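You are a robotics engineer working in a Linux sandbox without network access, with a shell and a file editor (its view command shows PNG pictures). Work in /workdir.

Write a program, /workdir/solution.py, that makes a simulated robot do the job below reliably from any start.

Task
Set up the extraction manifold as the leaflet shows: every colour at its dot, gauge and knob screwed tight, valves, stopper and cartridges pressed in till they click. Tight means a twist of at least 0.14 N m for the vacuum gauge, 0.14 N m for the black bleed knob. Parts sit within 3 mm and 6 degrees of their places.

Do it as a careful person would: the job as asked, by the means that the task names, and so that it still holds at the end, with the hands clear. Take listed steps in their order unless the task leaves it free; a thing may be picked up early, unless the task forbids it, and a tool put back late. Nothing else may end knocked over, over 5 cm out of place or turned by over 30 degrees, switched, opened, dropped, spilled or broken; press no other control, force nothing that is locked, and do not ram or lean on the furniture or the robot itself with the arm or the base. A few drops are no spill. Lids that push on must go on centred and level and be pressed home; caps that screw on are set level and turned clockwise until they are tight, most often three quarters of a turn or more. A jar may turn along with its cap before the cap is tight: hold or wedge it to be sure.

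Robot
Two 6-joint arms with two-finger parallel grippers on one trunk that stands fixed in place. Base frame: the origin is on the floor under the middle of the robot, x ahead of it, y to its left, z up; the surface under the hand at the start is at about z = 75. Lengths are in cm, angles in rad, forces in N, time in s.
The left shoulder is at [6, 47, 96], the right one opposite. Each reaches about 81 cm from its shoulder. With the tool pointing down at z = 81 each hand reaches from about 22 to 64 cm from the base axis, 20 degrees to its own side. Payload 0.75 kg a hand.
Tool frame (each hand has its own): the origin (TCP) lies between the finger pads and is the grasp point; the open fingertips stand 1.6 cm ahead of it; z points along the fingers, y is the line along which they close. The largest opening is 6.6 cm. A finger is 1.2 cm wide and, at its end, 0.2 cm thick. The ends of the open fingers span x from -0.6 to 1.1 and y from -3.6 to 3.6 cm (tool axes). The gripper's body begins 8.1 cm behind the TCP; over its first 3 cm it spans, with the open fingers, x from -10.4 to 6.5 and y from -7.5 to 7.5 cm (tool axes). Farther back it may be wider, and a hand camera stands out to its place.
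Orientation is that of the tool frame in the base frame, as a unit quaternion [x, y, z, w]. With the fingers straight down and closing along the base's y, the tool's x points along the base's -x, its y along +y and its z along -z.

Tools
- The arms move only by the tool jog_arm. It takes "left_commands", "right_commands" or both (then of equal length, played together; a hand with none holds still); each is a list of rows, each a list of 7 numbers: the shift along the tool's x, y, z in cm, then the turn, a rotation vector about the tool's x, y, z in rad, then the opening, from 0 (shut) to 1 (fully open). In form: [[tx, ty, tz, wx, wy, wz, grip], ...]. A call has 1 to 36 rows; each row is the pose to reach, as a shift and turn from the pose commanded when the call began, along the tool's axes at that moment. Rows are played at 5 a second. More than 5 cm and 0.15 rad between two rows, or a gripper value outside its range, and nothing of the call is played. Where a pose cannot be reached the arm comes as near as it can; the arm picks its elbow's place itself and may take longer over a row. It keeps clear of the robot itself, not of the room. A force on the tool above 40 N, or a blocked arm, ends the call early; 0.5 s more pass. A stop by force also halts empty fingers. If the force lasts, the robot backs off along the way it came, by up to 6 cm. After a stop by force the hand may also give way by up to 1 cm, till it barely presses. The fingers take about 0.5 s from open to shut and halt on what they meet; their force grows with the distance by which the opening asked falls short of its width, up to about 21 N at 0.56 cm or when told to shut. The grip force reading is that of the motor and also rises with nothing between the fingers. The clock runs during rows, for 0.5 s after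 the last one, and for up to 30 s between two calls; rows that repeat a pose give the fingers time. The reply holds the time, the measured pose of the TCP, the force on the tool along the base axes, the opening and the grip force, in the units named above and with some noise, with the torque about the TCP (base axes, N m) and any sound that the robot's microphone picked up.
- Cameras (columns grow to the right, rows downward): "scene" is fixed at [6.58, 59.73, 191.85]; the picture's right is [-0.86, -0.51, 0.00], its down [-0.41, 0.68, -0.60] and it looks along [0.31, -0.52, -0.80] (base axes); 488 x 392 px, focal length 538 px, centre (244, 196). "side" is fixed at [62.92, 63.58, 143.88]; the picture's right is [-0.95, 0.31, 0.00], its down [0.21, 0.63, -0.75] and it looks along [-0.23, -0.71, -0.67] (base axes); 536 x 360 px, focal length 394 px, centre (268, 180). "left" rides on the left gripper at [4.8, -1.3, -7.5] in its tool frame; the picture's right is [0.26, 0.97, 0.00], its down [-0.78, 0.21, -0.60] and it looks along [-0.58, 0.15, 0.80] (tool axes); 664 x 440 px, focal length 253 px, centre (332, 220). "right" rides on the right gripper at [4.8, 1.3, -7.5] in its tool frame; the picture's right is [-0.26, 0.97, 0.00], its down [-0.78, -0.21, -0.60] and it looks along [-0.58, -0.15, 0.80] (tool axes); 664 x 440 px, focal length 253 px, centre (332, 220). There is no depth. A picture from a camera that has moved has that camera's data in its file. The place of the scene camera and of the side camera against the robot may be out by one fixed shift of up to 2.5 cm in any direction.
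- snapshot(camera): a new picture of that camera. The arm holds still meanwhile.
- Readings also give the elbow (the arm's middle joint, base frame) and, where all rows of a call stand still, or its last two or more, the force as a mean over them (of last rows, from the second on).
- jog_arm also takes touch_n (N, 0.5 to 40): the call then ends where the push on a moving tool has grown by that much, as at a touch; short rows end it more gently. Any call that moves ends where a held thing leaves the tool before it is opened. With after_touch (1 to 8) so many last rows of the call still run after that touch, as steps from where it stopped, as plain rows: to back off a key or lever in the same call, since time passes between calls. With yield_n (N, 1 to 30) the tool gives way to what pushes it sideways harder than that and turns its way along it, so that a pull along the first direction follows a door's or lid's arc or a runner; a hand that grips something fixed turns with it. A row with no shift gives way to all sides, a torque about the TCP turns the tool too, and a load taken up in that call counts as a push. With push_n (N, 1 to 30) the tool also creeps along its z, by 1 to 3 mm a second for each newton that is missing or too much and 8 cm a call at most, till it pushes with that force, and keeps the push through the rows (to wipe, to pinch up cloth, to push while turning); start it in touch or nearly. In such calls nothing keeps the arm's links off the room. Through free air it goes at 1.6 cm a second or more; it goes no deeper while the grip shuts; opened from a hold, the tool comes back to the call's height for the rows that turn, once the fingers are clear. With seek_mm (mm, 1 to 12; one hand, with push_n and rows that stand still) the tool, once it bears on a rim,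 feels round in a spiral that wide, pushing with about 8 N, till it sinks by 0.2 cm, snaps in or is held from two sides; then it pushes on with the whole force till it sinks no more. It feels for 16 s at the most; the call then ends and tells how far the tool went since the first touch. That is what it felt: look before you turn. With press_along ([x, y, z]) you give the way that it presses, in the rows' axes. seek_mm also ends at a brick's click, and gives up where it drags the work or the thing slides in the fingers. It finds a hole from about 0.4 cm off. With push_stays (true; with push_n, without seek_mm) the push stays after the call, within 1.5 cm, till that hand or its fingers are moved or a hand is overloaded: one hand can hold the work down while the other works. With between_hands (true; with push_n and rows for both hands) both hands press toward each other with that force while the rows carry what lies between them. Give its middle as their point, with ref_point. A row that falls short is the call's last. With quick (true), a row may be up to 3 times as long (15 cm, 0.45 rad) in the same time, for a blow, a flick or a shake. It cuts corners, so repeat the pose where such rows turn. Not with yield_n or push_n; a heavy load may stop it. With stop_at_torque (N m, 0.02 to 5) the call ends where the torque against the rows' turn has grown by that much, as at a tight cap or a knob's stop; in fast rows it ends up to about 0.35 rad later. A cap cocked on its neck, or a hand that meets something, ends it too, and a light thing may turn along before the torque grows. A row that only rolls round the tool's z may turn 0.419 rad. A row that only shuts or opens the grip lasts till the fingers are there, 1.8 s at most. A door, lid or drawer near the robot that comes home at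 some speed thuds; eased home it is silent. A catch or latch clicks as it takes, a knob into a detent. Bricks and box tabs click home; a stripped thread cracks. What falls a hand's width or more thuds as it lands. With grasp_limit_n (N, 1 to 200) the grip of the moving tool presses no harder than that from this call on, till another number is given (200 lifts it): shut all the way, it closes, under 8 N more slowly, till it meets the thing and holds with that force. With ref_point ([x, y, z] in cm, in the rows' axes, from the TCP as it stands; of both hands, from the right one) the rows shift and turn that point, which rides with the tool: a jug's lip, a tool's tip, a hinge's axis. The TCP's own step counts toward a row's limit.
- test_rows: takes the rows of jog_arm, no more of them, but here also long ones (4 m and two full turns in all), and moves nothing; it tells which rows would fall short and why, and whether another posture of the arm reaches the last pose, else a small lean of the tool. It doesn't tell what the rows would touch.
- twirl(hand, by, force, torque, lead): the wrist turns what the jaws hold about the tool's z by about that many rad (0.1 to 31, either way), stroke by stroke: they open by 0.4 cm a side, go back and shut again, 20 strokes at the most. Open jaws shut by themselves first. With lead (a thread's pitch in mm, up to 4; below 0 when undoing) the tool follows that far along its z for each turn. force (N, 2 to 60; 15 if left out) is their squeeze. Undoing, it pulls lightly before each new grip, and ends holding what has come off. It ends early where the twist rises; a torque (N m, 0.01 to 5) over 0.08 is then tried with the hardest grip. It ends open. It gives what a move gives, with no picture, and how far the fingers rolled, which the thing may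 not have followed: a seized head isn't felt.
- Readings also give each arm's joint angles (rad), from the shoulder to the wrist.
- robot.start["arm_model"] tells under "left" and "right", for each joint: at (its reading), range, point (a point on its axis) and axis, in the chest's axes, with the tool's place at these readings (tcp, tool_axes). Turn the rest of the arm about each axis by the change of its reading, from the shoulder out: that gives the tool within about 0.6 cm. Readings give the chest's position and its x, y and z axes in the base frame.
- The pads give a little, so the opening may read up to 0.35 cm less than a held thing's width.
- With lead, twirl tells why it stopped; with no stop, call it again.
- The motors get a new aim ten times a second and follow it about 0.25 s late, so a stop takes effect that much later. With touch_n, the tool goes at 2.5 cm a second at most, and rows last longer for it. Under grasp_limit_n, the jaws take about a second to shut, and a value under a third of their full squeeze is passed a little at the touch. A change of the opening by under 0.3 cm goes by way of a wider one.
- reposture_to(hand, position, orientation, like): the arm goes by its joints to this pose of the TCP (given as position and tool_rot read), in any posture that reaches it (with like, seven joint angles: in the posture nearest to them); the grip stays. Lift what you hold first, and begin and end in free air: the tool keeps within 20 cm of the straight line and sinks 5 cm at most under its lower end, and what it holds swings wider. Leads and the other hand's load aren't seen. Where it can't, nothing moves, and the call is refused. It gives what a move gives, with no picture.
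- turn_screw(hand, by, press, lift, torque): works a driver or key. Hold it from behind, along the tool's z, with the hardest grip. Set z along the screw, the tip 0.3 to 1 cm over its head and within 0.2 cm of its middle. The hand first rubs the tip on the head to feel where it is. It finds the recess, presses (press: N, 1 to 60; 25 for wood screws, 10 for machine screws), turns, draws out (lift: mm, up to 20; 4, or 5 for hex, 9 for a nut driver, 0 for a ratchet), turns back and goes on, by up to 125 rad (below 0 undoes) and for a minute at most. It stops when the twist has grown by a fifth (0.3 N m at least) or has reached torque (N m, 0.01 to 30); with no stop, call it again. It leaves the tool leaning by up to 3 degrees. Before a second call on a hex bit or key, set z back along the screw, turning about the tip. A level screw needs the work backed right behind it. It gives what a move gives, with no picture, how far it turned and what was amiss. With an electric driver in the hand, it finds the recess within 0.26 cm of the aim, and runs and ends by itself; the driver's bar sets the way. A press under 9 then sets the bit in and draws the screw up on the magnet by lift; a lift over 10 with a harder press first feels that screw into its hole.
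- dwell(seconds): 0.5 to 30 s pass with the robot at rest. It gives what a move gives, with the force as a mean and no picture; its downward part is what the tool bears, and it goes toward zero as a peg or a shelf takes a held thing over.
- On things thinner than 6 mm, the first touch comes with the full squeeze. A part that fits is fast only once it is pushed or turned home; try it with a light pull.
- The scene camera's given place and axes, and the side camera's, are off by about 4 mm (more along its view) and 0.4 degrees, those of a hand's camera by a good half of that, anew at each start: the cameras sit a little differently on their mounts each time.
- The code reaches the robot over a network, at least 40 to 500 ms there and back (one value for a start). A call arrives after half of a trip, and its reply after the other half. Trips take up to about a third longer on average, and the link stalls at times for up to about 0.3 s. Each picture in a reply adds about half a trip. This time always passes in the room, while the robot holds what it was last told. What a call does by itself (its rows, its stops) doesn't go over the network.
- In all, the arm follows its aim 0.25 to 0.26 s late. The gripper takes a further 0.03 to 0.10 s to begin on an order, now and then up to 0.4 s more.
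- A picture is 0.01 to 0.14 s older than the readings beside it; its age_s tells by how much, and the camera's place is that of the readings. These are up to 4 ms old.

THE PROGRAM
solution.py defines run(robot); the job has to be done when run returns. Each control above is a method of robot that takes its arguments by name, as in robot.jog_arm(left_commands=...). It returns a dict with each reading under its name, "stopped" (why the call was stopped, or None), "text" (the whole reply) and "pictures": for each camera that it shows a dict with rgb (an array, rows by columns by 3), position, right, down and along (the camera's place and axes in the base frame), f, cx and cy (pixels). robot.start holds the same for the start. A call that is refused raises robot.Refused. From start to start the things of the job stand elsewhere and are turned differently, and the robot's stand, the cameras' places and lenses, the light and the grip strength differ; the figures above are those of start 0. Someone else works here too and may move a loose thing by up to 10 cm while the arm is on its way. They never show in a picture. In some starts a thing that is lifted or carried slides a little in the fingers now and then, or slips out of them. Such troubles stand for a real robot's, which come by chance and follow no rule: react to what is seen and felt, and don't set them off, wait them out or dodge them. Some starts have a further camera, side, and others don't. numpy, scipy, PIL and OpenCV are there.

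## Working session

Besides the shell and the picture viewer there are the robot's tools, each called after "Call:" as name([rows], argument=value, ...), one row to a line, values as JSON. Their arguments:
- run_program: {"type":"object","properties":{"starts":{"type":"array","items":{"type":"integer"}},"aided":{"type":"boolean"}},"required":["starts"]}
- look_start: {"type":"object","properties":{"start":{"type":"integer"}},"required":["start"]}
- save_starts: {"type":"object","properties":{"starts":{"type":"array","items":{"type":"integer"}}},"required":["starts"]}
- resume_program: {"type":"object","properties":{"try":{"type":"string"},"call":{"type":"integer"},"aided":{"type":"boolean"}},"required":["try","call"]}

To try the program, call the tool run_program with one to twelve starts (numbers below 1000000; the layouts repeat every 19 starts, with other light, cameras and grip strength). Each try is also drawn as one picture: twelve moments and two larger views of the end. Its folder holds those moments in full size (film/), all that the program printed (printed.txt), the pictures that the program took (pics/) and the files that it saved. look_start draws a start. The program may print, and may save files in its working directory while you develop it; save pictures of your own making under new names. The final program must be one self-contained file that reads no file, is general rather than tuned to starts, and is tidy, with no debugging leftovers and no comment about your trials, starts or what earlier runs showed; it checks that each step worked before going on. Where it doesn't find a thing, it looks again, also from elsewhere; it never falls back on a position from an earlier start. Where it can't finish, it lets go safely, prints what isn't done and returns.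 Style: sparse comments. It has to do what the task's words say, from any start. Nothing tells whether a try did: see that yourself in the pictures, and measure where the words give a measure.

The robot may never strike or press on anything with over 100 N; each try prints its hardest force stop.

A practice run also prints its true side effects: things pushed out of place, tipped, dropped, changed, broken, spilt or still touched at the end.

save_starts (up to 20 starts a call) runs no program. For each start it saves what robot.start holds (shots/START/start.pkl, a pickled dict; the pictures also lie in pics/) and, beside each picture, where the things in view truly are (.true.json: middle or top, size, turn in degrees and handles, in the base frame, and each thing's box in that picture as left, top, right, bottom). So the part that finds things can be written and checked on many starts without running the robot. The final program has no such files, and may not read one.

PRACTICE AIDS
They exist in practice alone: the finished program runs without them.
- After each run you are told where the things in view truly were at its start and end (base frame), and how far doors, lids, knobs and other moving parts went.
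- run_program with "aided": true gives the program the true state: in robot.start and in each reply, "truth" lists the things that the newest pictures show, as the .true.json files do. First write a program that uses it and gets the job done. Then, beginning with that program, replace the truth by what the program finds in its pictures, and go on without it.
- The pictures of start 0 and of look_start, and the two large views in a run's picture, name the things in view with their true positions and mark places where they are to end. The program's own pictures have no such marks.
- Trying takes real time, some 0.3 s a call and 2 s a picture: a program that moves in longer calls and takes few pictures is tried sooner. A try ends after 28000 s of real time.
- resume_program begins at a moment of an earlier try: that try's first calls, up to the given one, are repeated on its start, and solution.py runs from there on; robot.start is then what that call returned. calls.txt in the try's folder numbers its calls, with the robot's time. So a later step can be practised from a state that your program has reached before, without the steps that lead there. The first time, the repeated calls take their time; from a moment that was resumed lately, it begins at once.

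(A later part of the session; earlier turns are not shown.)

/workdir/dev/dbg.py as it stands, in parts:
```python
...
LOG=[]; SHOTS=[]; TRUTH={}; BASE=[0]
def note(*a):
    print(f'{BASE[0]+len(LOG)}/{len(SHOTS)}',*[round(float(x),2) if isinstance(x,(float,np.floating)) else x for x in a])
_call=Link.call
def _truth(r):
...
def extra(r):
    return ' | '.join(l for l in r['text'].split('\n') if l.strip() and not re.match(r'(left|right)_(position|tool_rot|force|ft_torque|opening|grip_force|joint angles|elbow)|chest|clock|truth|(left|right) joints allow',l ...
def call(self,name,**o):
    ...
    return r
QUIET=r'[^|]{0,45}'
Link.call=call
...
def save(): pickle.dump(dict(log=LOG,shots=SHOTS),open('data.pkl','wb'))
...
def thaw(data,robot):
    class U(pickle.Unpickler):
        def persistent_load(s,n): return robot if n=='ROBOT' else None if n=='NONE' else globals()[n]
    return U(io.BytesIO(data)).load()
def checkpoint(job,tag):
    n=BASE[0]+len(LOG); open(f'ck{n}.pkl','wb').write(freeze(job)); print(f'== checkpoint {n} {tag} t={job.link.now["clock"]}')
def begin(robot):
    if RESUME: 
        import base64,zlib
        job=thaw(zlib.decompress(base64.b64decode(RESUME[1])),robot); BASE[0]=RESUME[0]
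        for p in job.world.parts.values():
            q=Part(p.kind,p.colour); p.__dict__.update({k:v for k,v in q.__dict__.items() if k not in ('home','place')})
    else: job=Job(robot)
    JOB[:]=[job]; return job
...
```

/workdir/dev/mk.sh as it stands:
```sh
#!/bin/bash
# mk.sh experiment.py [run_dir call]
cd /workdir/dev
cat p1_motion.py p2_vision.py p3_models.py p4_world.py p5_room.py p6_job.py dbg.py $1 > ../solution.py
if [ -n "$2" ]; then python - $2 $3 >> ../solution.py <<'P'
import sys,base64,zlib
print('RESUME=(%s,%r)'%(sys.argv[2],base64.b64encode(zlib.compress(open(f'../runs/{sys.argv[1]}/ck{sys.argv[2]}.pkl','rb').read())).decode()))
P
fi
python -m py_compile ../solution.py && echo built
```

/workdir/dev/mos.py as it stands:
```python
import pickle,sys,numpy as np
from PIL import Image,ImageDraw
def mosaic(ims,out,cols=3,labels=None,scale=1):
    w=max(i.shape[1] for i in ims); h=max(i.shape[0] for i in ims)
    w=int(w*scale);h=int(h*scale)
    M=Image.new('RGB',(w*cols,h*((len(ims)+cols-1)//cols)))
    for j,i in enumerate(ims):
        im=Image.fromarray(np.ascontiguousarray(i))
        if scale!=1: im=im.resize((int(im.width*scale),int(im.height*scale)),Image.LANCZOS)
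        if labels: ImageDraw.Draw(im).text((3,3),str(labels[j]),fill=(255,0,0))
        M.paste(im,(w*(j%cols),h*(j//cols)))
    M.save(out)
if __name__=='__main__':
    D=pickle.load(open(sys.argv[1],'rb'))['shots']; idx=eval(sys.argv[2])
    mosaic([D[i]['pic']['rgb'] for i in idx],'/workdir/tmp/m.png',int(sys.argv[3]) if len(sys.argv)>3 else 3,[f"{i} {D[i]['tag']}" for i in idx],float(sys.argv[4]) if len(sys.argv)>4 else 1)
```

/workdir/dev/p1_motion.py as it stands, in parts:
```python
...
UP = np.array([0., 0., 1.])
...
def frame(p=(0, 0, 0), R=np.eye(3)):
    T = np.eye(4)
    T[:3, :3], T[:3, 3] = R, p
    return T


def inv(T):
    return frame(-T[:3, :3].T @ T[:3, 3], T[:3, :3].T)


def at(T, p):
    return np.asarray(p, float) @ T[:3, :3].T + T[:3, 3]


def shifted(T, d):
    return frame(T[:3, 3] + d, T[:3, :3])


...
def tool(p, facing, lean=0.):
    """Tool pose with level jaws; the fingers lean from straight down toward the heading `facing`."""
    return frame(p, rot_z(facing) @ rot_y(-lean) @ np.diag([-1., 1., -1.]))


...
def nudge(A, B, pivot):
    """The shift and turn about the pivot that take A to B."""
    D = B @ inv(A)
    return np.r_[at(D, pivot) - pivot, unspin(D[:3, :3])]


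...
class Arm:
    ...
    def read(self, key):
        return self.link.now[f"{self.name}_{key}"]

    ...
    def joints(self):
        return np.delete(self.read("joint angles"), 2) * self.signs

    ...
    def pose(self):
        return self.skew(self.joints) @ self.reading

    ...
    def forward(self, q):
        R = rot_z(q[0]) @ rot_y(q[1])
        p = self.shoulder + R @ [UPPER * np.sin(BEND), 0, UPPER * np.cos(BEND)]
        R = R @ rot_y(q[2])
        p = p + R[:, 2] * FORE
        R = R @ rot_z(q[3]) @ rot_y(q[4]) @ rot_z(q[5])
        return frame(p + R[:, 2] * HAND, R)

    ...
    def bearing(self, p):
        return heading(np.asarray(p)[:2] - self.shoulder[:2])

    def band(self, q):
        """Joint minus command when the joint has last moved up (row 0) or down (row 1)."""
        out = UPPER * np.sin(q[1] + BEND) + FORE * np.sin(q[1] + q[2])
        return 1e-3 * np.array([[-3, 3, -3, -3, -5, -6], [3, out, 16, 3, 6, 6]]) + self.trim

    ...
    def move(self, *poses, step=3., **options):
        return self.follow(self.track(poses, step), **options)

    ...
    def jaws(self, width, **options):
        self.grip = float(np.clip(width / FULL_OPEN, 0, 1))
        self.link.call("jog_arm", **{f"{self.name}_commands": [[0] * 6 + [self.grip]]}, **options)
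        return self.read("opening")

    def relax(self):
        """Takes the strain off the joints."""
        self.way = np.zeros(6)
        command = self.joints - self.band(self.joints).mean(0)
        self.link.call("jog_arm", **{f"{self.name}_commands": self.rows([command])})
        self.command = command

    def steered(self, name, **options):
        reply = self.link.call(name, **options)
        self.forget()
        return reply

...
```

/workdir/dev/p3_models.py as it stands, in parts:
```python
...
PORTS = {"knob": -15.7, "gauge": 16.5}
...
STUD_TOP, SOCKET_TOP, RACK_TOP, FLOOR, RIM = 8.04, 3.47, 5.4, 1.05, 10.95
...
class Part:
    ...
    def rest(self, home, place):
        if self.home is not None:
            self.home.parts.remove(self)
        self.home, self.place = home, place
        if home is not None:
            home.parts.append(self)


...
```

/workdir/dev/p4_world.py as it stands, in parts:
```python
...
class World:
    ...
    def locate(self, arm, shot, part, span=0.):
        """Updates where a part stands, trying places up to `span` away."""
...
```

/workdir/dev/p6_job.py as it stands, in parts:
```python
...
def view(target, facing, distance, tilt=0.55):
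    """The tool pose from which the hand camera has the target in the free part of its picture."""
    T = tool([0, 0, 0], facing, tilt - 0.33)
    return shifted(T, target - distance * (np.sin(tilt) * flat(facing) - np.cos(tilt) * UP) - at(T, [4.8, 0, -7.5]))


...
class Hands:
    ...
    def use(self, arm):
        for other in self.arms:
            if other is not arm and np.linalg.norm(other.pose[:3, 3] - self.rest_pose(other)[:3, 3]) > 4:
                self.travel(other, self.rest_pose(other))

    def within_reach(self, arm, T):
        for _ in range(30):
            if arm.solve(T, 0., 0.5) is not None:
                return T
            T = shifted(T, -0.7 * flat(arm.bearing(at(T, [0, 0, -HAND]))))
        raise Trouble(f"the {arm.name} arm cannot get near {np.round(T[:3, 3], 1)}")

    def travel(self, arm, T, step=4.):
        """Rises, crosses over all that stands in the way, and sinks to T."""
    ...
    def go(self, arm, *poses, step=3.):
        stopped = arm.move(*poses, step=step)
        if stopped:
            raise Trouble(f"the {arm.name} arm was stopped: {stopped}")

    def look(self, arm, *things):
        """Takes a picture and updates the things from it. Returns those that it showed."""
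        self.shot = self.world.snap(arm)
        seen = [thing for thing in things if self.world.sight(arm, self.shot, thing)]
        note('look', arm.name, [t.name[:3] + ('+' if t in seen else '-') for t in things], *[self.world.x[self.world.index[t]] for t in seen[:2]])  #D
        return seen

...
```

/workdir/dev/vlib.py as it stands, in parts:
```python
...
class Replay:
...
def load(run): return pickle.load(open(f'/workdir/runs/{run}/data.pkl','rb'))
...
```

View /workdir/tmp/m.png

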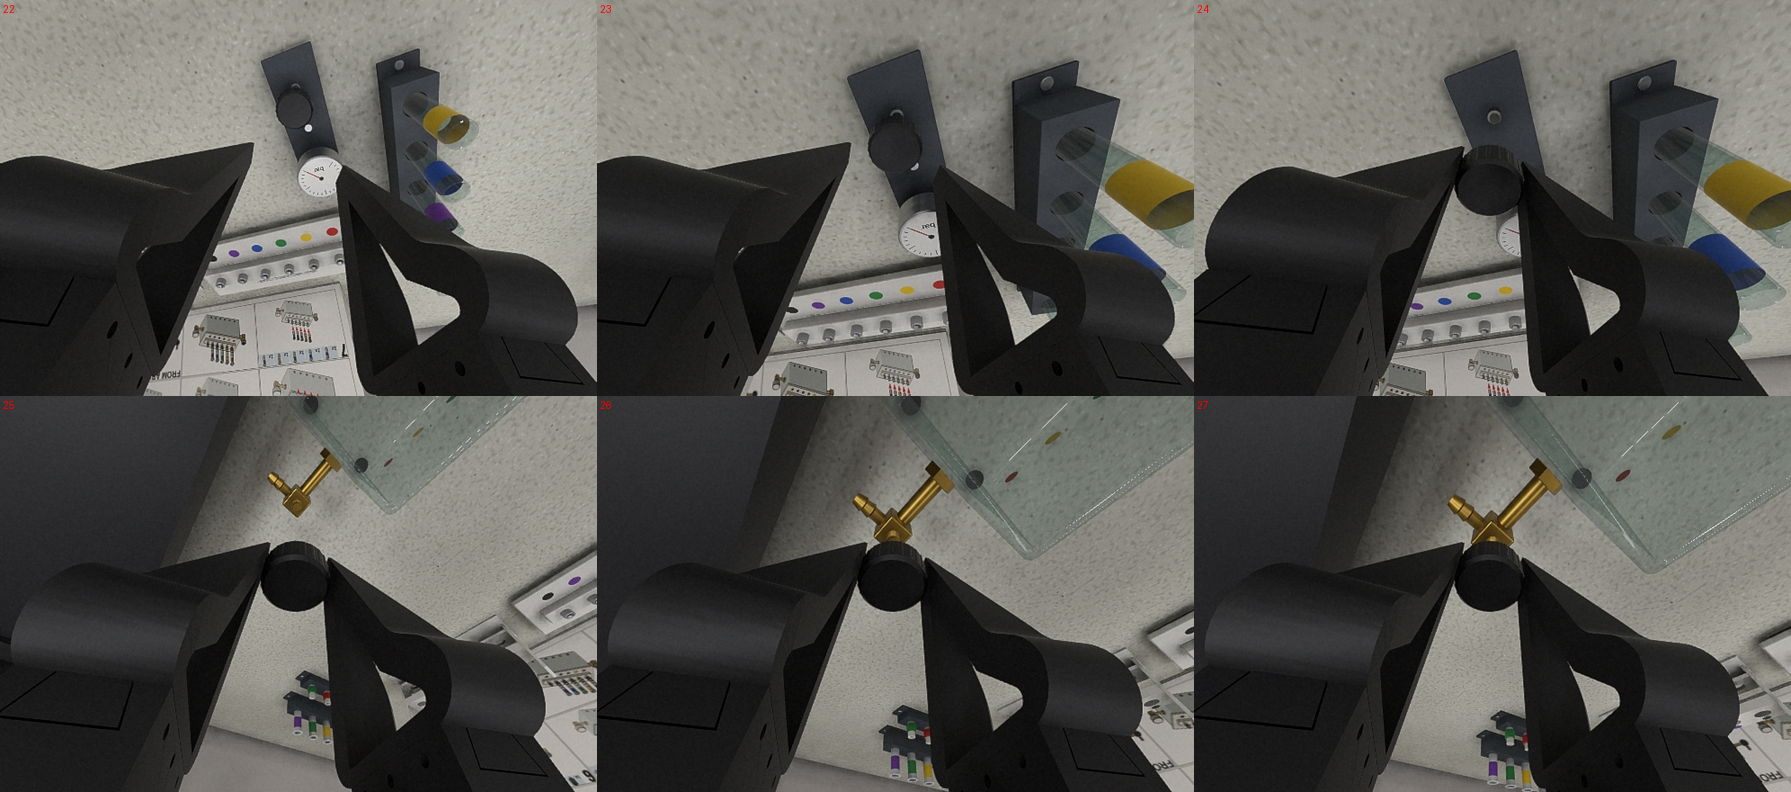

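```bash
cd /workdir/dev; python - <<'E'
s=open('dbg.py').read()
s=s.replace('''    print(f'{BASE[0]+len(LOG)}/{len(SHOTS)}',*[round(float(x),2) if isinstance(x,(float,np.floating)) else x for x in a])
''','''    with open('notes.txt','a') as f: print(f'{BASE[0]+len(LOG)}/{len(SHOTS)}',*[round(float(x),2) if isinstance(x,(float,np.floating)) else x for x in a],file=f)
''')
s=s.replace("(position|tool_rot|force|","(position|tool_rot|force|mean force|")
s=s.replace('''print(f'== checkpoint {n} {tag} t={job.link.now["clock"]}')''','''note(f'== checkpoint {n} {tag} t={job.link.now["clock"]}')''')
s=s.replace("QUIET=r'[^|]{0,45}'","QUIET=r''")
s=s.replace("e[:330]","e[:500]")
s+='''def guarded(fn):
    def run(robot):
        try: fn(begin(robot))
        except Exception:
            note(traceback.format_exc()); print(traceback.format_exc()[-300:])
        finally: save()
    return run
'''
open('dbg.py','w').write(s)
E
cat >> vlib.py <<'E'
def note(*a): pass
E
cat > e7.py <<'E'
@guarded
def run(J):
    W,a=J.world,J.left; place=np.array([PORTS['knob'],0,STUD_TOP])
    def tip(): return at(inv(W.pose(W.chamber)),at(a.pose@a.hold,[0,0,0]))-place
    note('tip',tip())
    a.steered('jog_arm',left_commands=[[0]*6+[0]]*8,push_n=5); note('tip',tip(),a.read('force'))
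    J.look(a,W.chamber)
    for k in range(3):
        a.steered('twirl',hand='left',by=4.,force=20,torque=0.2,lead=1.0); note('tip',tip(),a.read('force'),a.read('opening'),a.joints)
        J.look(a,W.chamber)
    J.use(J.right)
    p=at(W.pose(W.chamber),place); J.travel(J.right,J.within_reach(J.right,view(p,1.2,16,1.2))); J.look(J.right,W.chamber)
E
./mk.sh e7.py 009_start0 91
```

```text
built
```

Call:
resume_program(try="009_start0", call=91)

```text
start 0: the program ran to its end; ended at 240 s after 8 calls; force stops 0; side effects: spe knob is still touched; picture: runs/010_start0/film.png
truly, at the start (base frame, cm): glass vacuum chamber middle [37.6, -6.0, 80.5], turned 60.0 degrees; white tube rack middle [64.5, -13.2, 79.3], turned 87.0 degrees; manifold lid middle [65.0, 11.6, 76.7], turned -91.0 degrees; red banded collection tube middle [60.8, 28.5, 79.8], turned -90.0 degrees; yellow banded collection tube middle [49.4, 28.5, 79.8], turned -90.0 degrees; green banded collection tube middle [64.6, 28.5, 79.8], turned -90.0 degrees; blue banded collection tube middle [53.2, 28.5, 79.8], turned -90.0 degrees; purple banded collection tube middle [57.0, 28.5, 79.8], turned -90.0 degrees; red flow valve middle [51.8, -33.0, 77.4], turned -90.0 degrees; red banded sorbent cartridge middle [65.1, -40.5, 78.8], turned -90.0 degrees; yellow flow valve middle [63.2, -33.0, 77.4], turned -90.0 degrees; yellow banded sorbent cartridge middle [57.5, -40.5, 78.8], turned -90.0 degrees; green flow valve middle [48.0, -33.0, 77.4], turned -90.0 degrees; green banded sorbent cartridge middle [53.7, -40.5, 78.8], turned -90.0 degrees; blue flow valve middle [67.0, -33.0, 77.4], turned -90.0 degrees; blue banded sorbent cartridge middle [61.3, -40.5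, 78.8], turned -90.0 degrees
truly, at the end (base frame, cm): glass vacuum chamber middle [26.8, 10.7, 80.5], turned 83.0 degrees; white tube rack middle [64.5, -13.2, 79.3], turned 87.0 degrees; manifold lid middle [65.0, 11.6, 76.7], turned -91.0 degrees; red banded collection tube middle [60.8, 28.5, 79.8], turned -90.0 degrees; yellow banded collection tube middle [49.4, 28.5, 79.8], turned -90.0 degrees; green banded collection tube middle [64.6, 28.5, 79.8], turned -90.0 degrees; blue banded collection tube middle [53.2, 28.5, 79.8], turned -90.0 degrees; purple banded collection tube middle [57.0, 28.5, 79.8], turned -90.0 degrees; red flow valve middle [51.8, -33.0, 77.4], turned -90.0 degrees; red banded sorbent cartridge middle [65.1, -40.5, 78.8], turned -90.0 degrees; yellow flow valve middle [63.2, -33.0, 77.4], turned -90.0 degrees; yellow banded sorbent cartridge middle [57.5, -40.5, 78.8], turned -90.0 degrees; green flow valve middle [48.0, -33.0, 77.4], turned -90.0 degrees; green banded sorbent cartridge middle [53.7, -40.5, 78.8], turned -90.0 degrees; blue flow valve middle [67.0, -33.0, 77.4], turned -90.0 degrees; blue banded sorbent cartridge middle [61.3, -40.5, 78.8], turned -90.0 degrees
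4, in move
    return self.follow(self.track(poses, step), **options)
                       ~~~~~~~~~~^^^^^^^^^^^^^
  File "solution.py", line 199, in track
    raise Trouble(f"the {self.name} arm cannot reach {np.round(T[:3, 3], 1)}")
<run_path>.Trouble: the left arm cannot reach [24.7 -5.2 89.7]
```

```bash
cd /workdir/dev; cat ../runs/010_start0/notes.txt | cut -c1-600; python mos.py ../runs/010_start0/data.pkl "[0,1,2,3]" 2 0.9
```

```text
91/0 tip [ 0.1  -0.01  0.1 ]
92/0 tip [ 0.03 -0.05 -0.19] [-3.4, 9.6, 9.2]
93/1 look left ['cha+'] [26.91 10.04  1.45]
94/1 >> twirl fingers rolled: 3.892 | strokes: 6 | stopped: the arm has no room for the strokes
94/1 tip [0.24 0.11 0.09] [1.1, 3.2, -0.5] 2.64 [-1.24  0.87  0.88  0.07  1.43  3.06]
95/2 look left ['cha+'] [26.86 10.1   1.45]
96/2 >> twirl fingers rolled: 0.052 | strokes: 3 | stopped: the arm has no room for the strokes
96/2 tip [0.23 0.1  0.  ] [2.7, -4.3, 2.0] 2.64 [-1.25  0.87  0.89  0.09  1.42  3.06]
97/3 look left ['cha+'] [26.8  10.1   1.45]
98/3 >> twirl fingers rolled: 0.052 | strokes: 3 | stopped: the arm has no room for the strokes
98/3 tip [ 0.41  0.17 -0.4 ] [5.0, -9.5, -0.5] 2.66 [-1.26  0.87  0.91  0.11  1.41  3.06]
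99/4 look left ['cha+'] [26.77 10.09  1.45]
99/4 Traceback (most recent call last):
  File "solution.py", line 1419, in run
    try: fn(begin(robot))
         ~~^^^^^^^^^^^^^^
  File "solution.py", line 1434, in run
    J.use(J.right)
    ~~~~~^^^^^^^^^
  File "solution.py", line 1144, in use
    self.travel(other, self.rest_pose(other))
    ~~~~~~~~~~~^^^^^^^^^^^^^^^^^^^^^^^^^^^^^^
  File "solution.py", line 1172, in travel
    self.go(arm, *route, T, step=step)
    ~~~~~~~^^^^^^^^^^^^^^^^^^^^^^^^^^^
  File "solution.py", line 1175, in go
    stopped = arm.move(*poses, step=step)
  File "solution.py", line 264, in move
    return self.follow(self.track(poses, step), **options)
                       ~~~~~~~~~~^^^^^^^^^^^^^
  File "solution.py", line 199, in track
    raise Trouble(f"the {self.name} arm cannot reach {np.round(T[:3, 3], 1)}")
<run_path>.Trouble: the left arm cannot reach [24.7 -5.2 89.7]
```

View /workdir/tmp/m.png

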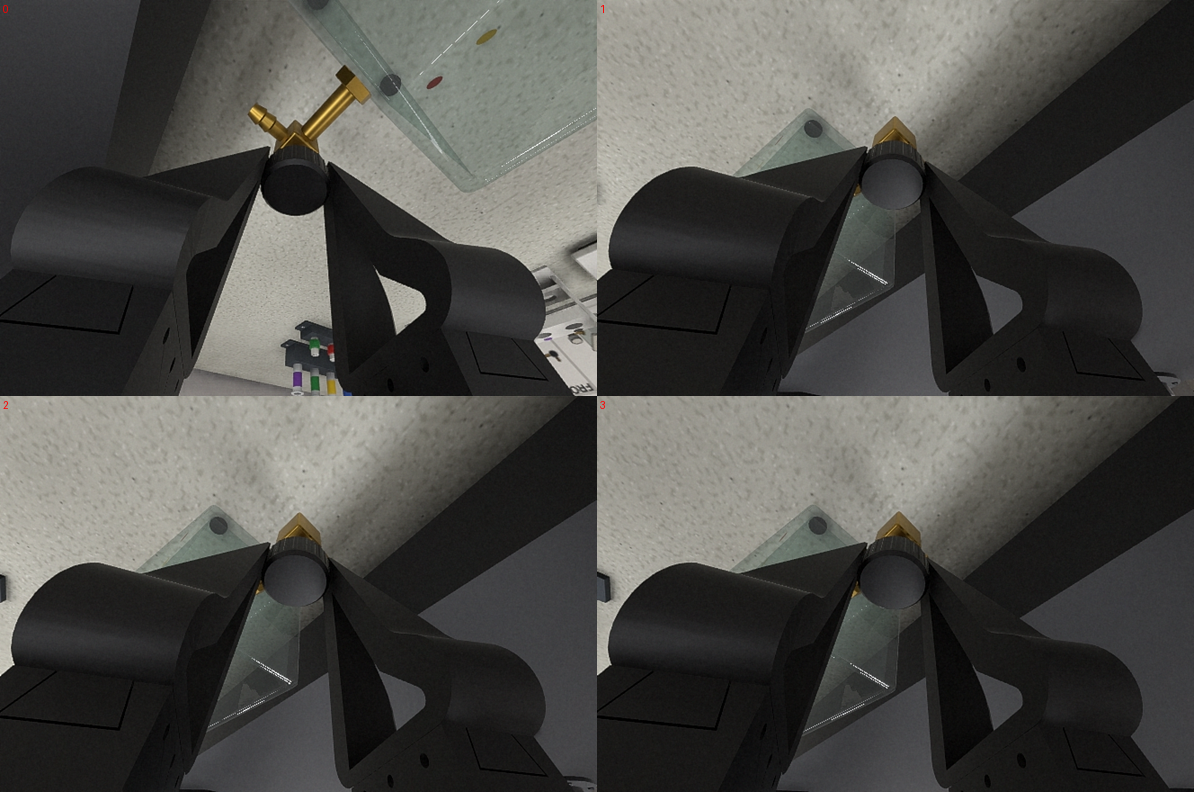

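```bash
cd /workdir/dev; cat > e7.py <<'E'
@guarded
def run(J):
    W,a=J.world,J.left; place=np.array([PORTS['knob'],0,STUD_TOP])
    def tip(): return at(inv(W.pose(W.chamber)),at(a.pose@a.hold,[0,0,0]))-place
    def st(t): note(t,tip(),np.array(a.read('force')),np.array(a.read('ft_torque')),a.read('opening'),a.joints[5])
    st('start')
    a.steered('jog_arm',left_commands=[[0]*6+[0]]*8,push_n=4); st('push')
    for k in range(4):
        while a.joints[5]<2.0:
            r=a.steered('jog_arm',left_commands=[[0,0,0,0,0,0.1*i,0] for i in range(1,9)],push_n=4,stop_at_torque=0.2); st('turn')
            if r['stopped']: break
        J.look(a,W.chamber)
        if r['stopped']: break
        a.jaws(3.8); a.relax()
        a.steered('jog_arm',left_commands=[[0,0,0,0,0,-0.4*i,a.grip] for i in range(1,12)]); st('back')
        J.look(a,W.chamber)
        a.jaws(0); st('closed')
    a.jaws(4.2); a.relax(); a.load=None
    J.go(a,J.within_reach(a,shifted(a.pose,4*UP)))
    p=at(W.pose(W.chamber),place); J.travel(a,J.within_reach(a,view(p,-1.9,14,1.0))); J.look(a,W.chamber)
E
./mk.sh e7.py 009_start0 91
```

```text
built
```

Call:
resume_program(try="009_start0", call=91)

```text
start 0: the program ran to its end; ended at 214 s after 41 calls; force stops 0; side effects: spe chamber is still touched; picture: runs/011_start0/film.png
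truly, at the start (base frame, cm): glass vacuum chamber middle [37.6, -6.0, 80.5], turned 60.0 degrees; white tube rack middle [64.5, -13.2, 79.3], turned 87.0 degrees; manifold lid middle [65.0, 11.6, 76.7], turned -91.0 degrees; red banded collection tube middle [60.8, 28.5, 79.8], turned -90.0 degrees; yellow banded collection tube middle [49.4, 28.5, 79.8], turned -90.0 degrees; green banded collection tube middle [64.6, 28.5, 79.8], turned -90.0 degrees; blue banded collection tube middle [53.2, 28.5, 79.8], turned -90.0 degrees; purple banded collection tube middle [57.0, 28.5, 79.8], turned -90.0 degrees; red flow valve middle [51.8, -33.0, 77.4], turned -90.0 degrees; red banded sorbent cartridge middle [65.1, -40.5, 78.8], turned -90.0 degrees; yellow flow valve middle [63.2, -33.0, 77.4], turned -90.0 degrees; yellow banded sorbent cartridge middle [57.5, -40.5, 78.8], turned -90.0 degrees; green flow valve middle [48.0, -33.0, 77.4], turned -90.0 degrees; green banded sorbent cartridge middle [53.7, -40.5, 78.8], turned -90.0 degrees; blue flow valve middle [67.0, -33.0, 77.4], turned -90.0 degrees; blue banded sorbent cartridge middle [61.3, -40.5, 78.8], turned -90.0 degrees
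truly, at the end (base frame, cm): glass vacuum chamber middle [25.4, 10.9, 80.5], turned 92.0 degrees; white tube rack middle [64.5, -13.2, 79.3], turned 87.0 degrees; manifold lid middle [65.0, 11.6, 76.7], turned -91.0 degrees; red banded collection tube middle [60.8, 28.5, 79.8], turned -90.0 degrees; yellow banded collection tube middle [49.4, 28.5, 79.8], turned -90.0 degrees; green banded collection tube middle [64.6, 28.5, 79.8], turned -90.0 degrees; blue banded collection tube middle [53.2, 28.5, 79.8], turned -90.0 degrees; purple banded collection tube middle [57.0, 28.5, 79.8], turned -90.0 degrees; red flow valve middle [51.8, -33.0, 77.4], turned -90.0 degrees; red banded sorbent cartridge middle [65.1, -40.5, 78.8], turned -90.0 degrees; yellow flow valve middle [63.2, -33.0, 77.4], turned -90.0 degrees; yellow banded sorbent cartridge middle [57.5, -40.5, 78.8], turned -90.0 degrees; green flow valve middle [48.0, -33.0, 77.4], turned -90.0 degrees; green banded sorbent cartridge middle [53.7, -40.5, 78.8], turned -90.0 degrees; blue flow valve middle [67.0, -33.0, 77.4], turned -90.0 degrees; blue banded sorbent cartridge middle [61.3, -40.5, 78.8], turned -90.0 degrees
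```

```bash
cd /workdir/dev; cat ../runs/011_start0/notes.txt | cut -c1-400
```

```text
91/0 start [ 0.1  -0.01  0.1 ] [ 1.4 -2.5  4.3] [0.27 0.18 0.05] 2.66 -0.01
92/0 push [ 0.03 -0.05 -0.19] [-3.9 11.4  7.8] [-0.25  0.27  0.02] 2.66 -0.01
93/0 turn [ 0.06 -0.   -0.22] [  1.9 -11.   15.4] [0.42 0.24 0.06] 2.66 0.78
94/0 turn [ 0.09  0.01 -0.23] [ 1.  -5.8 16.8] [0.45 0.17 0.06] 2.66 1.58
95/0 turn [ 0.14 -0.01 -0.25] [-2.3  3.1  9.3] [-0.29  0.03  0.07] 2.66 2.38
96/1 look left ['cha+'] [26.89  9.99  1.45]
99/1 back [ 0.35 -0.28 -0.91] [-2.7  6.2  1.1] [-0.16 -0.09 -0.03] 3.77 -2.0
100/2 look left ['cha+'] [26.94 10.1   1.45]
101/2 closed [ 0.29 -0.24 -0.89] [-0.4  2.9  3.5] [0.2  0.26 0.  ] 2.47 -2.01
102/2 turn [ 0.01 -0.34 -0.92] [ 2.7 -8.9  5.8] [0.07 0.07 0.02] 2.47 -1.22
103/2 turn [-0.22 -0.19 -0.94] [ 1.3 -7.2  6.7] [0.01 0.28 0.11] 2.47 -0.42
104/2 turn [-0.34  0.05 -0.98] [  1.2 -12.5  13.5] [0.14 0.14 0.07] 2.47 0.38
105/2 turn [-0.21  0.31 -1.  ] [-7.1  8.6  0.8] [-0.53 -0.26  0.08] 2.47 1.18
106/2 turn [-0.03  0.28 -1.04] [-3.3  0.7  9. ] [-0.25  0.06  0.08] 2.47 1.98
107/2 turn [ 0.19  0.09 -1.03] [ 0.2 -6.  11.9] [0.27 0.14 0.09] 2.47 2.78
108/3 look left ['cha+'] [26.74 10.    1.47]
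111/3 back [ 0.43 -0.74 -1.8 ] [ 4.3 -7.2  5.3] [ 0.62  0.28 -0.11] 3.62 -1.57
112/4 look left ['cha+'] [26.58 10.09  1.48]
113/4 closed [ 0.34 -0.79 -1.89] [ 4.1 -8.5  4.3] [-0.09  0.18 -0.13] 2.3 -1.59
114/4 turn [-0.21 -0.74 -1.89] [ 0.  -4.1  5.8] [0.29 0.17 0.28] 2.26 -0.83
115/4 turn [-0.73 -0.12 -1.96] [  3.7 -23.5  10.7] [0.12 0.04 0.4 ] 2.21 -0.03
116/4 turn [-0.61  1.01 -2.03] [ -4.  -17.3  13.7] [0.42 0.14 0.24] 2.16 0.78
117/4 turn [-0.01  0.84 -2.06] [-7.6  2.2  6.4] [-0.11 -0.13  0.14] 2.14 1.58
118/4 turn [ 0.7  -0.33 -2.11] [-0.4 -1.  11. ] [0.11 0.03 0.2 ] 2.21 2.39
119/5 look left ['cha-']
122/5 back [ 0.18 -0.58 -2.22] [ 1.9 -5.   3.2] [ 0.29  0.01 -0.01] 3.79 -1.98
123/6 look left ['cha-']
124/6 closed [ 0.2  -0.52 -2.21] [0.9 1.4 3.1] [ 0.39  0.4  -0.12] 2.16 -1.98
125/6 turn [ 0.55 -0.38 -2.3 ] [-1.9  3.2 10.9] [ 0.3  -0.05  0.24] 2.16 -1.21
126/6 >> jog_arm stopped in row 5 (left hand): the torque grew by the amount asked; the commanded pose is now the measured one
126/6 turn [ 0.24  0.18 -2.21] [-4.9 11.  -5.1] [-0.15  0.16 -0.08] 2.16 -0.92
127/7 look left ['cha+'] [25.49 10.15  1.6 ]
132/8 look left ['cha-']
```

```bash
cd /workdir/dev; cat > t11.py <<'E'
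from vlib import *
def jac(a,q):
    T=a.forward(q); return np.stack([nudge(T,a.forward(q+1e-5*e),T[:3,3])*1e5 for e in np.eye(6)],1)
R=[]
for run in ('009_start0','009_start6'):
    D=load(run)
    for d in D['shots']:
        J=thaw(d['state'],Replay(None))
        for a in J.arms:
            if a.lost.any(): continue
            q=a.joints; Jm=jac(a,q); w=np.r_[np.array(a.read('force'))/100,a.read('ft_torque')]
            R.append(np.r_[q-a.command,Jm.T@w,a.band(q).mean(0),run[-1]=='6',a.name=='left'])
R=np.array(R)
for s in (0,1):
  for j in range(6):
    M=R[R[:,18]==s]; A=np.c_[M[:,j],M[:,12+j]*(j in(1,)),np.ones(len(M))]; c=np.linalg.lstsq(A,M[:,6+j],rcond=None)[0]
    print(s,j,c,'res',np.std(A@c-M[:,6+j]).round(3),'sd',M[:,6+j].std().round(3),'range',1e3*M[:,j].min(),1e3*M[:,j].max())
E
python t11.py; python mos.py ../runs/011_start0/data.pkl "[0,1,2,7]" 2 0.9
```

```text
0 0 [28.72  0.   -0.05] res 0.243 sd 0.268 range -5.435667377589687 9.220887888645974
0 1 [ 28.12 -46.13   0.27] res 1.173 sd 1.284 range -3.311473113592478 56.80486625546188
0 2 [194.62  -0.    -1.74] res 1.243 sd 1.926 range -10.718990418951524 27.37915337504171
0 3 [-12.39   0.    -0.  ] res 0.131 sd 0.135 range -4.436927715601765 11.164456810963758
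0 4 [-103.58    0.     -0.47] res 1.427 sd 1.516 range -10.834455318305514 12.918297237735521
0 5 [2.58 0.   0.  ] res 0.029 sd 0.031 range -7.147128837684313 9.946205708299827
1 0 [38.8   0.    0.05] res 0.243 sd 0.262 range -5.16848599282077 5.218495997277306
1 1 [ 47.71 -68.01   0.21] res 0.622 sd 0.926 range -6.555018355916598 46.3696294927084
1 2 [226.68   0.    -1.96] res 1.044 sd 1.417 range -5.17300537679688 15.369926104289666
1 3 [-6.87  0.   -0.01] res 0.133 sd 0.134 range -6.52650271288304 8.229055247210015
1 4 [-11.22  -0.    -0.67] res 0.968 sd 0.969 range -5.445337336478673 10.22798696312921
1 5 [4.84 0.   0.01] res 0.024 sd 0.031 range -8.22790129987061 12.369716254859053
```

View /workdir/tmp/m.png

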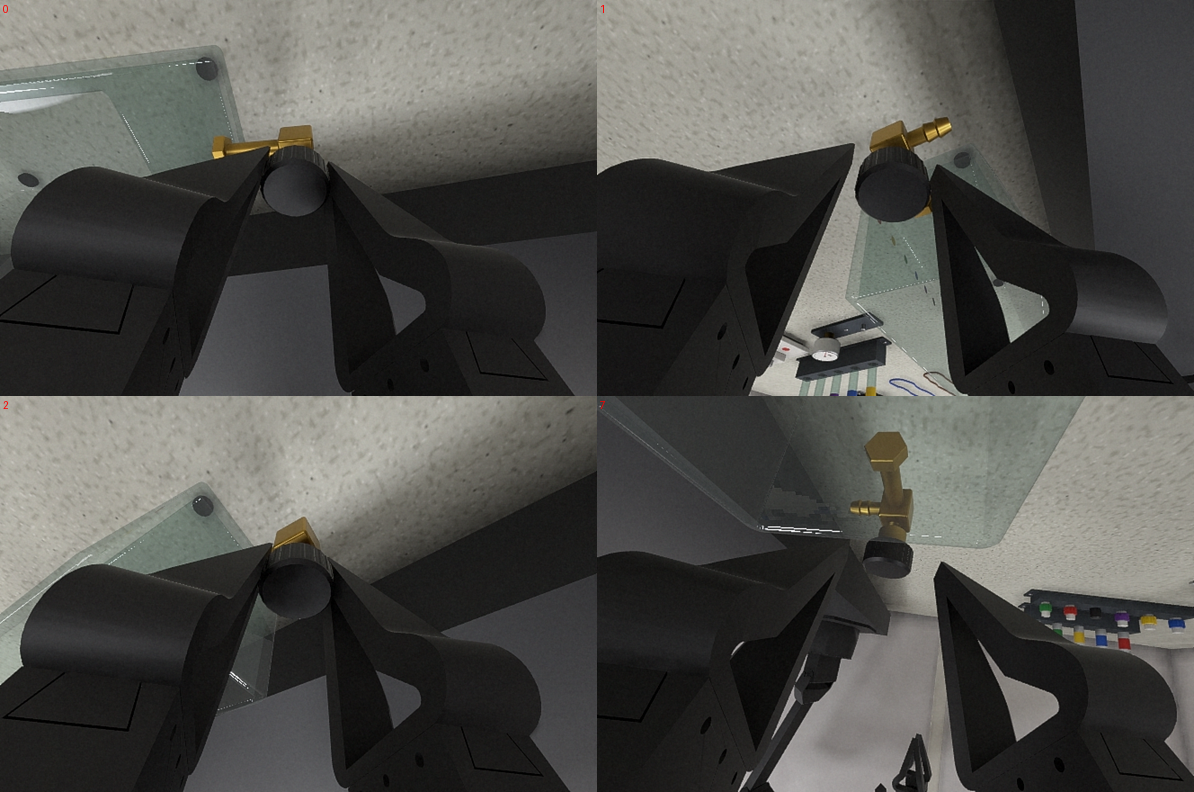

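```bash
cd /workdir/dev; cat > e7.py <<'E'
@guarded
def run(J):
    W,a=J.world,J.left; place=np.array([PORTS['knob'],0,STUD_TOP]); knob=a.load
    def tip(): return at(inv(W.pose(W.chamber)),at(a.pose@a.hold,[0,0,0]))-place
    def st(t): note(t,tip(),np.array(a.read('force')),a.read('ft_torque')[2],a.read('opening'),a.joints[5],1e3*(a.joints-a.command))
    st('start')
    def pose(h,roll):
        p=at(W.pose(W.chamber),place)+(2.3+h)*UP
        return tool(p,a.bearing(p)-roll,0)
    a.move(pose(-0.5,0)); st('down'); a.move(pose(-0.7,0)); st('down')
    h=-0.55; done=0
    for k in range(5):
        while a.joints[5]<2.0 and done<3:
            tight=abs(a.joints[5]-a.command[5])>0.014
            d=0.08 if tight else 0.4 if k else 0.8
            h-=d*0.025
            a.move(pose(h,a.command[5]+d)); st('turn')
            if tight: done+=0.25
        J.look(a,W.chamber)
        a.jaws(3.8); st('open')
        if done>=3: break
        a.move(*[pose(h+0.2,r) for r in (1,-1,-2.5)]); st('back')
        knob.rest(W.chamber,frame(place+[0,0,h+0.2])); a.load=None
        J.look(a,W.chamber); f=W.locate(a,J.shot,knob); note(f.share,knob.place[:3,3]-place)
        a.jaws(0); st('closed')
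    a.jaws(4.2); a.load=None
    J.go(a,J.within_reach(a,shifted(a.pose,6*UP)))
    p=at(W.pose(W.chamber),place); J.travel(a,J.within_reach(a,view(p,-1.9,24,0.9))); J.look(a,W.chamber)
E
./mk.sh e7.py 009_start0 91
```

```text
built
```

Call:
resume_program(try="009_start0", call=91)

```text
start 0: the program ran to its end; ended at 291 s after 88 calls; force stops 0; side effects: none; picture: runs/012_start0/film.png
truly, at the start (base frame, cm): glass vacuum chamber middle [37.6, -6.0, 80.5], turned 60.0 degrees; white tube rack middle [64.5, -13.2, 79.3], turned 87.0 degrees; manifold lid middle [65.0, 11.6, 76.7], turned -91.0 degrees; red banded collection tube middle [60.8, 28.5, 79.8], turned -90.0 degrees; yellow banded collection tube middle [49.4, 28.5, 79.8], turned -90.0 degrees; green banded collection tube middle [64.6, 28.5, 79.8], turned -90.0 degrees; blue banded collection tube middle [53.2, 28.5, 79.8], turned -90.0 degrees; purple banded collection tube middle [57.0, 28.5, 79.8], turned -90.0 degrees; red flow valve middle [51.8, -33.0, 77.4], turned -90.0 degrees; red banded sorbent cartridge middle [65.1, -40.5, 78.8], turned -90.0 degrees; yellow flow valve middle [63.2, -33.0, 77.4], turned -90.0 degrees; yellow banded sorbent cartridge middle [57.5, -40.5, 78.8], turned -90.0 degrees; green flow valve middle [48.0, -33.0, 77.4], turned -90.0 degrees; green banded sorbent cartridge middle [53.7, -40.5, 78.8], turned -90.0 degrees; blue flow valve middle [67.0, -33.0, 77.4], turned -90.0 degrees; blue banded sorbent cartridge middle [61.3, -40.5, 78.8], turned -90.0 degrees
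truly, at the end (base frame, cm): glass vacuum chamber middle [26.1, 10.1, 80.5], turned 86.0 degrees; white tube rack middle [64.5, -13.2, 79.3], turned 87.0 degrees; manifold lid middle [65.0, 11.6, 76.7], turned -91.0 degrees; red banded collection tube middle [60.8, 28.5, 79.8], turned -90.0 degrees; yellow banded collection tube middle [49.4, 28.5, 79.8], turned -90.0 degrees; green banded collection tube middle [64.6, 28.5, 79.8], turned -90.0 degrees; blue banded collection tube middle [53.2, 28.5, 79.8], turned -90.0 degrees; purple banded collection tube middle [57.0, 28.5, 79.8], turned -90.0 degrees; red flow valve middle [51.8, -33.0, 77.4], turned -90.0 degrees; red banded sorbent cartridge middle [65.1, -40.5, 78.8], turned -90.0 degrees; yellow flow valve middle [63.2, -33.0, 77.4], turned -90.0 degrees; yellow banded sorbent cartridge middle [57.5, -40.5, 78.8], turned -90.0 degrees; green flow valve middle [48.0, -33.0, 77.4], turned -90.0 degrees; green banded sorbent cartridge middle [53.7, -40.5, 78.8], turned -90.0 degrees; blue flow valve middle [67.0, -33.0, 77.4], turned -90.0 degrees; blue banded sorbent cartridge middle [61.3, -40.5, 78.8], turned -90.0 degrees
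```

```bash
cd /workdir/dev; cat ../runs/012_start0/notes.txt | cut -c1-200 | sed 's/  */ /g'
```

```text
91/0 start [ 0.1 -0.01 0.1 ] [ 1.4 -2.5 4.3] 0.05 2.66 -0.01 [ 0.45 -0.54 11.33 -5.08 -5.72 0.47]
92/0 down [-0.03 -0.01 -0.23] [ 3.9 -9. 17.6] 0.08 2.66 -0.01 [ 3.93 -5.15 -5.27 -5.08 9.45 -6.49]
93/0 down [-0.13 0. -0.29] [-2.2 6.3 16. ] 0.04 2.66 -0.0 [ 3.93 -11.85 -7.26 7.33 10.54 0.53]
94/0 turn [ 0.02 0.06 -0.24] [-1.1 5.3 15.6] 0.04 2.64 0.79 [ 3.93 -16.98 -3.26 5.4 -1.73 -6.96]
95/0 turn [ 0.06 0.09 -0.28] [-4.5 10.8 16.9] 0.04 2.64 1.58 [ 1.93 -21.46 -5.26 1.86 9.68 -4.94]
96/0 turn [-0.02 0.03 -0.42] [-2.4 6.3 20.9] 0.09 2.64 2.38 [ -0.33 -27.69 -3.26 5.84 10.17 -9.37]
97/1 look left ['cha+'] [26.87 9.89 1.45]
98/1 open [ 0.35 0.18 -2.27] [ 0.8 -2.6 6.5] 0.04 3.74 2.38 [-0.33 4.31 3.74 5.84 -1.83 -2.37]
100/1 back [ 0.06 0.25 -1.01] [-6.3 18.5 -0.9] 0.0 3.74 -2.5 [-2.8 10.33 3.55 2.07 0.4 9.94]
101/2 look left ['cha+'] [26.92 10.05 1.45]
101/2 0.86 [ 0.11 -0. -0.34]
102/2 closed [-0.03 0.2 -1.1 ] [ 2.2 -7.2 6.3] 0.0 2.47 -2.51 [-0.8 12.33 1.55 0.07 0.4 8.94]
103/2 turn [-0.03 0.24 -1.11] [ 4.8 -18.2 -7.3] 0.09 2.47 -2.13 [-3.46 62.17 6.38 -7.46 -4.11 -8.6 ]
104/2 turn [ 0.05 -0.2 -0.77] [ -0.3 -0.8 -11.8] 0.09 2.47 -1.73 [-2.57 62.77 19.2 -1.21 -6.77 -9.06]
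105/2 turn [ 0.1 -0.2 -0.63] [ 7.5 -13.2 -8.5] 0.07 2.45 -1.33 [ 6. 62.77 15.2 9.32 -1.06 -13.3 ]
106/2 turn [-0. 0.33 -1.01] [ 5.1 -14.8 -7.4] 0.02 2.45 -0.93 [ 1.93 61.77 9.95 7.21 -0.37 -8.35]
107/2 turn [ 0.1 -0.02 -0.67] [ 4.9 -12.2 -9.2] 0.08 2.45 -0.52 [ 0.94 61.77 19.77 -2.56 0.81 -6.2 ]
108/2 turn [ 0.08 0.11 -0.91] [ 4.3 -11.9 -8.5] 0.02 2.45 -0.13 [ 1.52 59.77 8.32 4.44 0.12 -8.24]
109/2 turn [ 0.2 -0.27 -0.46] [ -2.4 9.5 -11. ] 0.0 2.45 0.28 [ 3.94 59.77 16.49 9.32 3.46 -6.35]
110/2 turn [ 0.14 -0.05 -0.71] [ 7.5 -14.6 -6.7] 0.06 2.45 0.67 [ 6.49 57.77 3.39 11.97 6.13 -7.93]
111/2 turn [-0.06 -0.09 -0.56] [ 1.6 0.2 -9.3] 0.0 2.45 1.07 [ 8.11 57.77 21.2 11.65 2.13 -6.61]
112/2 turn [-0.26 0.68 -1.1 ] [-6.4 16.9 -4. ] -0.01 2.45 1.47 [-1.17 11.86 16.2 4.65 -4.81 -9.98]
113/2 turn [-0.27 0.62 -1.15] [ 6.3 -26.1 -5.4] 0.09 2.45 1.87 [-12.93 59.04 6.96 -7.46 -7.65 -8.12]
114/2 turn [-0.08 -0.22 -0.68] [ -1.1 -3. -12.7] 0.04 2.45 2.28 [ -9.48 62.02 15.78 -9.57 -10.7 -3.26]
115/3 look left ['cha+'] [26.96 9.91 1.44]
116/3 open [ 0.2 -0.81 -0.08] [ 0. -1.9 -6. ] 0.02 3.84 2.28 [-3.48 54.02 10.78 2.43 -5.7 -2.26]
118/3 back [-0.28 -0.17 -0.04] [-0.4 -3.4 -4.6] -0.03 3.84 -2.51 [-2.25 49.02 8.78 0.84 -2.9 6.44]
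119/4 look left ['cha+'] [26.96 9.78 1.46]
119/4 0.9 [ 0.04 -0.03 -0.48]
120/4 closed [-0.08 0.02 -0.05] [-0.7 -1.1 -1.9] -0.04 2.66 -2.52 [-2.25 49.02 6.78 1.84 -1.9 1.44]
121/4 turn [-0.11 0.09 -0.08] [-9. 22.7 5.1] 0.05 2.66 -2.13 [-1.16 -5.93 14.57 -0.15 5.31 -7.8 ]
122/4 turn [-0.24 0.03 -0.14] [ 0.4 -4.7 18.5] 0.1 2.66 -1.73 [ -3.16 -11.05 -10.26 -6.93 13.47 -8.38]
123/4 turn [-0.33 0.04 -0.24] [-5.2 8. 17.4] 0.04 2.66 -1.33 [ -3.95 -19.89 -10.89 -9.86 9.85 -7.37]
124/4 turn [-0.06 0.03 -0.29] [ 2.2 -12.7 22.4] 0.08 2.66 -0.93 [ -5.52 -28.64 -10.61 -6.17 -2.95 -7.34]
125/4 turn [-0.3 0.06 -0.47] [-8.1 19.5 16.2] 0.04 2.64 -0.53 [ -5.35 -27.02 5.06 -0.8 14.21 -4.3 ]
126/4 turn [-0.15 -0.11 -0.42] [ 2.7 -11.4 -0.2] 0.09 2.64 -0.13 [-4.35 55.1 -9.12 -2.93 17.6 -9.32]
127/4 turn [-0.13 -0.14 -0.42] [-2.8 8.9 10.7] 0.05 2.64 0.27 [ 4.1 -2.51 -7.82 0.07 12.87 -5.21]
128/4 turn [-0.09 -0.14 -0.42] [1.4 1.9 7.6] 0.05 2.64 0.67 [ 6.03 -9.89 -7.82 7.68 -8.96 -7.45]
129/4 turn [-0.1 -0.17 -0.43] [ 5.3 -7.6 13.4] 0.09 2.64 1.07 [ 7.68 -17.02 -7.82 8.78 -11.32 -4.93]
130/4 turn [-0.09 -0.2 -0.44] [ 6.2 -7.9 15.2] 0.11 2.64 1.46 [ 9.98 -23.51 -9.65 8.78 -14.9 -7.82]
131/4 turn [-0.1 -0.21 -0.46] [ 8.8 -12.6 18.2] 0.06 2.64 1.86 [ 11.93 -27.22 -14.23 10.14 -16.9 -8.16]
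132/4 turn [-0.12 -0.23 -0.47] [ 1.4 7.7 14.3] 0.04 2.64 2.26 [ 14.15 -30.08 -21.23 11.18 -16.73 -5.91]
133/5 look left ['cha+'] [26.7 9.67 1.49]
134/5 open [ 0.46 0.89 -2.02] [ 1.9 -0.6 8.2] -0.08 3.72 2.27 [ 6.15 -2.08 -17.23 3.18 -2.73 8.09]
136/5 back [ 0.16 0.13 -1.37] [ 0.9 -3.1 3. ] -0.02 3.84 -2.51 [-1.69 12.73 4.85 2.18 -0.66 5.06]
137/6 look left ['cha+'] [26.53 9.63 1.5 ]
137/6 0.84 [ 0.05 -0. -0.59]
138/6 closed [ 0.22 0.09 -1.51] [-1.6 5.2 2.3] -0.01 2.4 -2.51 [ 0.31 12.73 4.85 2.18 -0.66 5.06]
139/6 turn [ 0.14 -0.1 -1.35] [ 5.5 -13.8 -8.5] 0.12 2.4 -2.13 [ 3.9 66.63 19.15 -0.6 2.34 -6.27]
140/6 turn [-0.04 -0.15 -1.02] [ -0.5 7. -12.6] 0.02 2.4 -1.73 [ 4.7 74.81 8.15 5.52 6.34 -6.45]
141/6 turn [-0.13 0.3 -1. ] [ 7.2 -19.3 -8.7] 0.08 2.4 -1.34 [ 1.63 70.84 4.96 0.52 0.39 -13.56]
142/6 turn [-0.25 0.17 -1.08] [-5.5 11.5 -1.2] 0.11 2.4 -0.93 [ -3.18 12.19 10.77 -7.33 -4.36 -10.78]
143/6 turn [-0.3 0.21 -1.15] [ 4. -20.7 -6.4] 0.08 2.4 -0.53 [-7.93 66.28 -9.33 -8.91 1.8 -4.62]
144/6 turn [-0.15 0.22 -1.04] [ 6.2 -26.6 -7.4] 0.05 2.4 -0.13 [-12.17 67.4 -8.72 -10.3 -6.86 -6.05]
145/6 turn [ 0.12 0.26 -0.88] [ 2.9 -21.6 -7.2] 0.09 2.4 0.27 [-13.12 60.25 2.76 -10.76 -6.86 -8.93]
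146/6 turn [ 0.04 -0.37 -1.06] [-6.5 8.4 -1.3] 0.11 2.4 0.67 [-8.64 11.15 12.18 -5.76 -4.86 -5.29]
147/6 turn [ 0.07 0.02 -1.29] [ 6. -13. -8.] 0.02 2.4 1.07 [ 4.4 65.87 -3.92 6.45 4.79 -7.88]
148/6 turn [ 0.04 0.25 -1.54] [ 4.8 -17.1 -9.4] 0.04 2.4 1.47 [ 2.03 72.08 1.13 4.45 -1.37 -6.72]
149/6 turn [ 0.12 -0.12 -1.11] [ 4.8 -13.3 -11.9] 0.05 2.4 1.86 [-0.18 78.91 13.42 2.59 -2.63 -7.38]
150/6 turn [ 0.18 0.06 -1.11] [ 6.5 -18.4 -9.8] 0.04 2.4 2.26 [ 2.93 71.42 12.64 8.45 -3.47 -6.12]
151/7 look left ['cha+'] [26.52 9.63 1.49]
152/7 open [-0.19 -0. 0.06] [ 0.6 -0.8 -7. ] 0.01 3.79 2.27 [ 3.93 52.42 10.64 1.45 -1.47 -1.12]
154/7 back [-0.14 0.1 -0.35] [ 1.3 -4.9 -3.8] -0.03 3.79 -2.51 [-1.22 45.67 6.98 0.79 -1.31 8.71]
155/8 look left ['cha+'] [26.48 9.55 1.5 ]
155/8 0.88 [ 0.03 -0.02 -0.72]
156/8 closed [-0.01 0.15 -0.33] [ 2.5 -6.9 0.5] -0.07 2.64 -2.51 [-1.22 45.67 6.98 -1.21 -2.31 2.71]
157/8 turn [-0.12 0.05 -0.34] [-10. 25.5 6.9] 0.04 2.64 -2.12 [-0.74 -5.6 13.38 -6.04 5.16 -6.05]
158/8 turn [-0.14 0.04 -0.38] [-0.1 1.3 16.7] 0.12 2.64 -1.72 [ -3.45 -14.37 -5.73 -6.74 12.32 -6.57]
159/8 turn [-0.27 0. -0.49] [ 0.1 -6.6 21.5] 0.07 2.66 -1.32 [ -5.22 -23.41 -7.15 -4.74 8.02 -6.06]
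160/8 turn [-0.24 0.03 -0.51] [-4.8 10.9 17.1] 0.01 2.64 -0.93 [ -4.62 -23.23 -0.78 -1.29 12.9 -4.39]
161/8 turn [-0.18 0.01 -0.58] [ 7.2 -19.5 0. ] 0.06 2.64 -0.53 [ 3.3 48.83 0.83 -4.04 1.06 -6.11]
162/8 turn [-0.21 0.05 -0.59] [-5.6 13. 4.9] 0.04 2.64 -0.13 [-0.95 0.9 7.11 -6.04 4.4 -5.91]
163/8 turn [-0.19 0.06 -0.61] [ 2.7 -12.7 14.6] 0.09 2.64 0.26 [-2.95 -2.1 -6.46 -4.78 6.56 -8.7 ]
164/8 turn [-0.18 0.12 -0.61] [-3.7 9.6 11.8] 0.05 2.64 0.67 [ -2.62 -10.1 -8.58 1.54 6.65 -4.33]
165/8 turn [-0.15 0.13 -0.62] [-6.1 13.2 12.9] 0.04 2.64 1.06 [ -3.26 -18.02 -5.58 -9.04 4.65 -8.24]
166/8 turn [-0.12 0.12 -0.65] [-8.3 17.8 15.4] 0.02 2.64 1.46 [ -6. -21.24 -14.58 -5.94 12.65 -3.81]
167/8 turn [-0.25 0.11 -0.8 ] [-1. -5. 22.4] 0.1 2.66 1.86 [ -7.35 -26.91 -13.76 0.07 5.61 -4.51]
168/8 turn [-0.04 0.1 -0.74] [-1.3 -3.1 20.2] 0.09 2.64 2.25 [ -7.35 -32.9 -11.76 -9.04 -4.13 -7.83]
169/9 look left ['cha+'] [26.36 9.45 1.51]
170/9 open [ 0.54 0.09 -1.91] [ 1.1 -8.3 12.7] 0.1 3.72 2.26 [ -6.35 -16.9 -1.76 -4.04 -10.13 -0.83]
172/9 back [ 0.11 0.14 -1.6 ] [ 0.8 -1.9 2.7] -0.01 3.84 -2.51 [-0.01 12.18 2.73 1.65 0.72 8.56]
173/10 look left ['cha+'] [26.23 9.47 1.5 ]
173/10 0.82 [ 0.06 0.02 -0.82]
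174/10 closed [ 0.12 -0.01 -1.74] [-2. 4.7 1.9] -0.01 2.45 -2.51 [-0.01 12.18 2.73 -0.35 0.72 3.56]
179/11 look left ['cha+'] [26.23 9.45 1.5 ]
```

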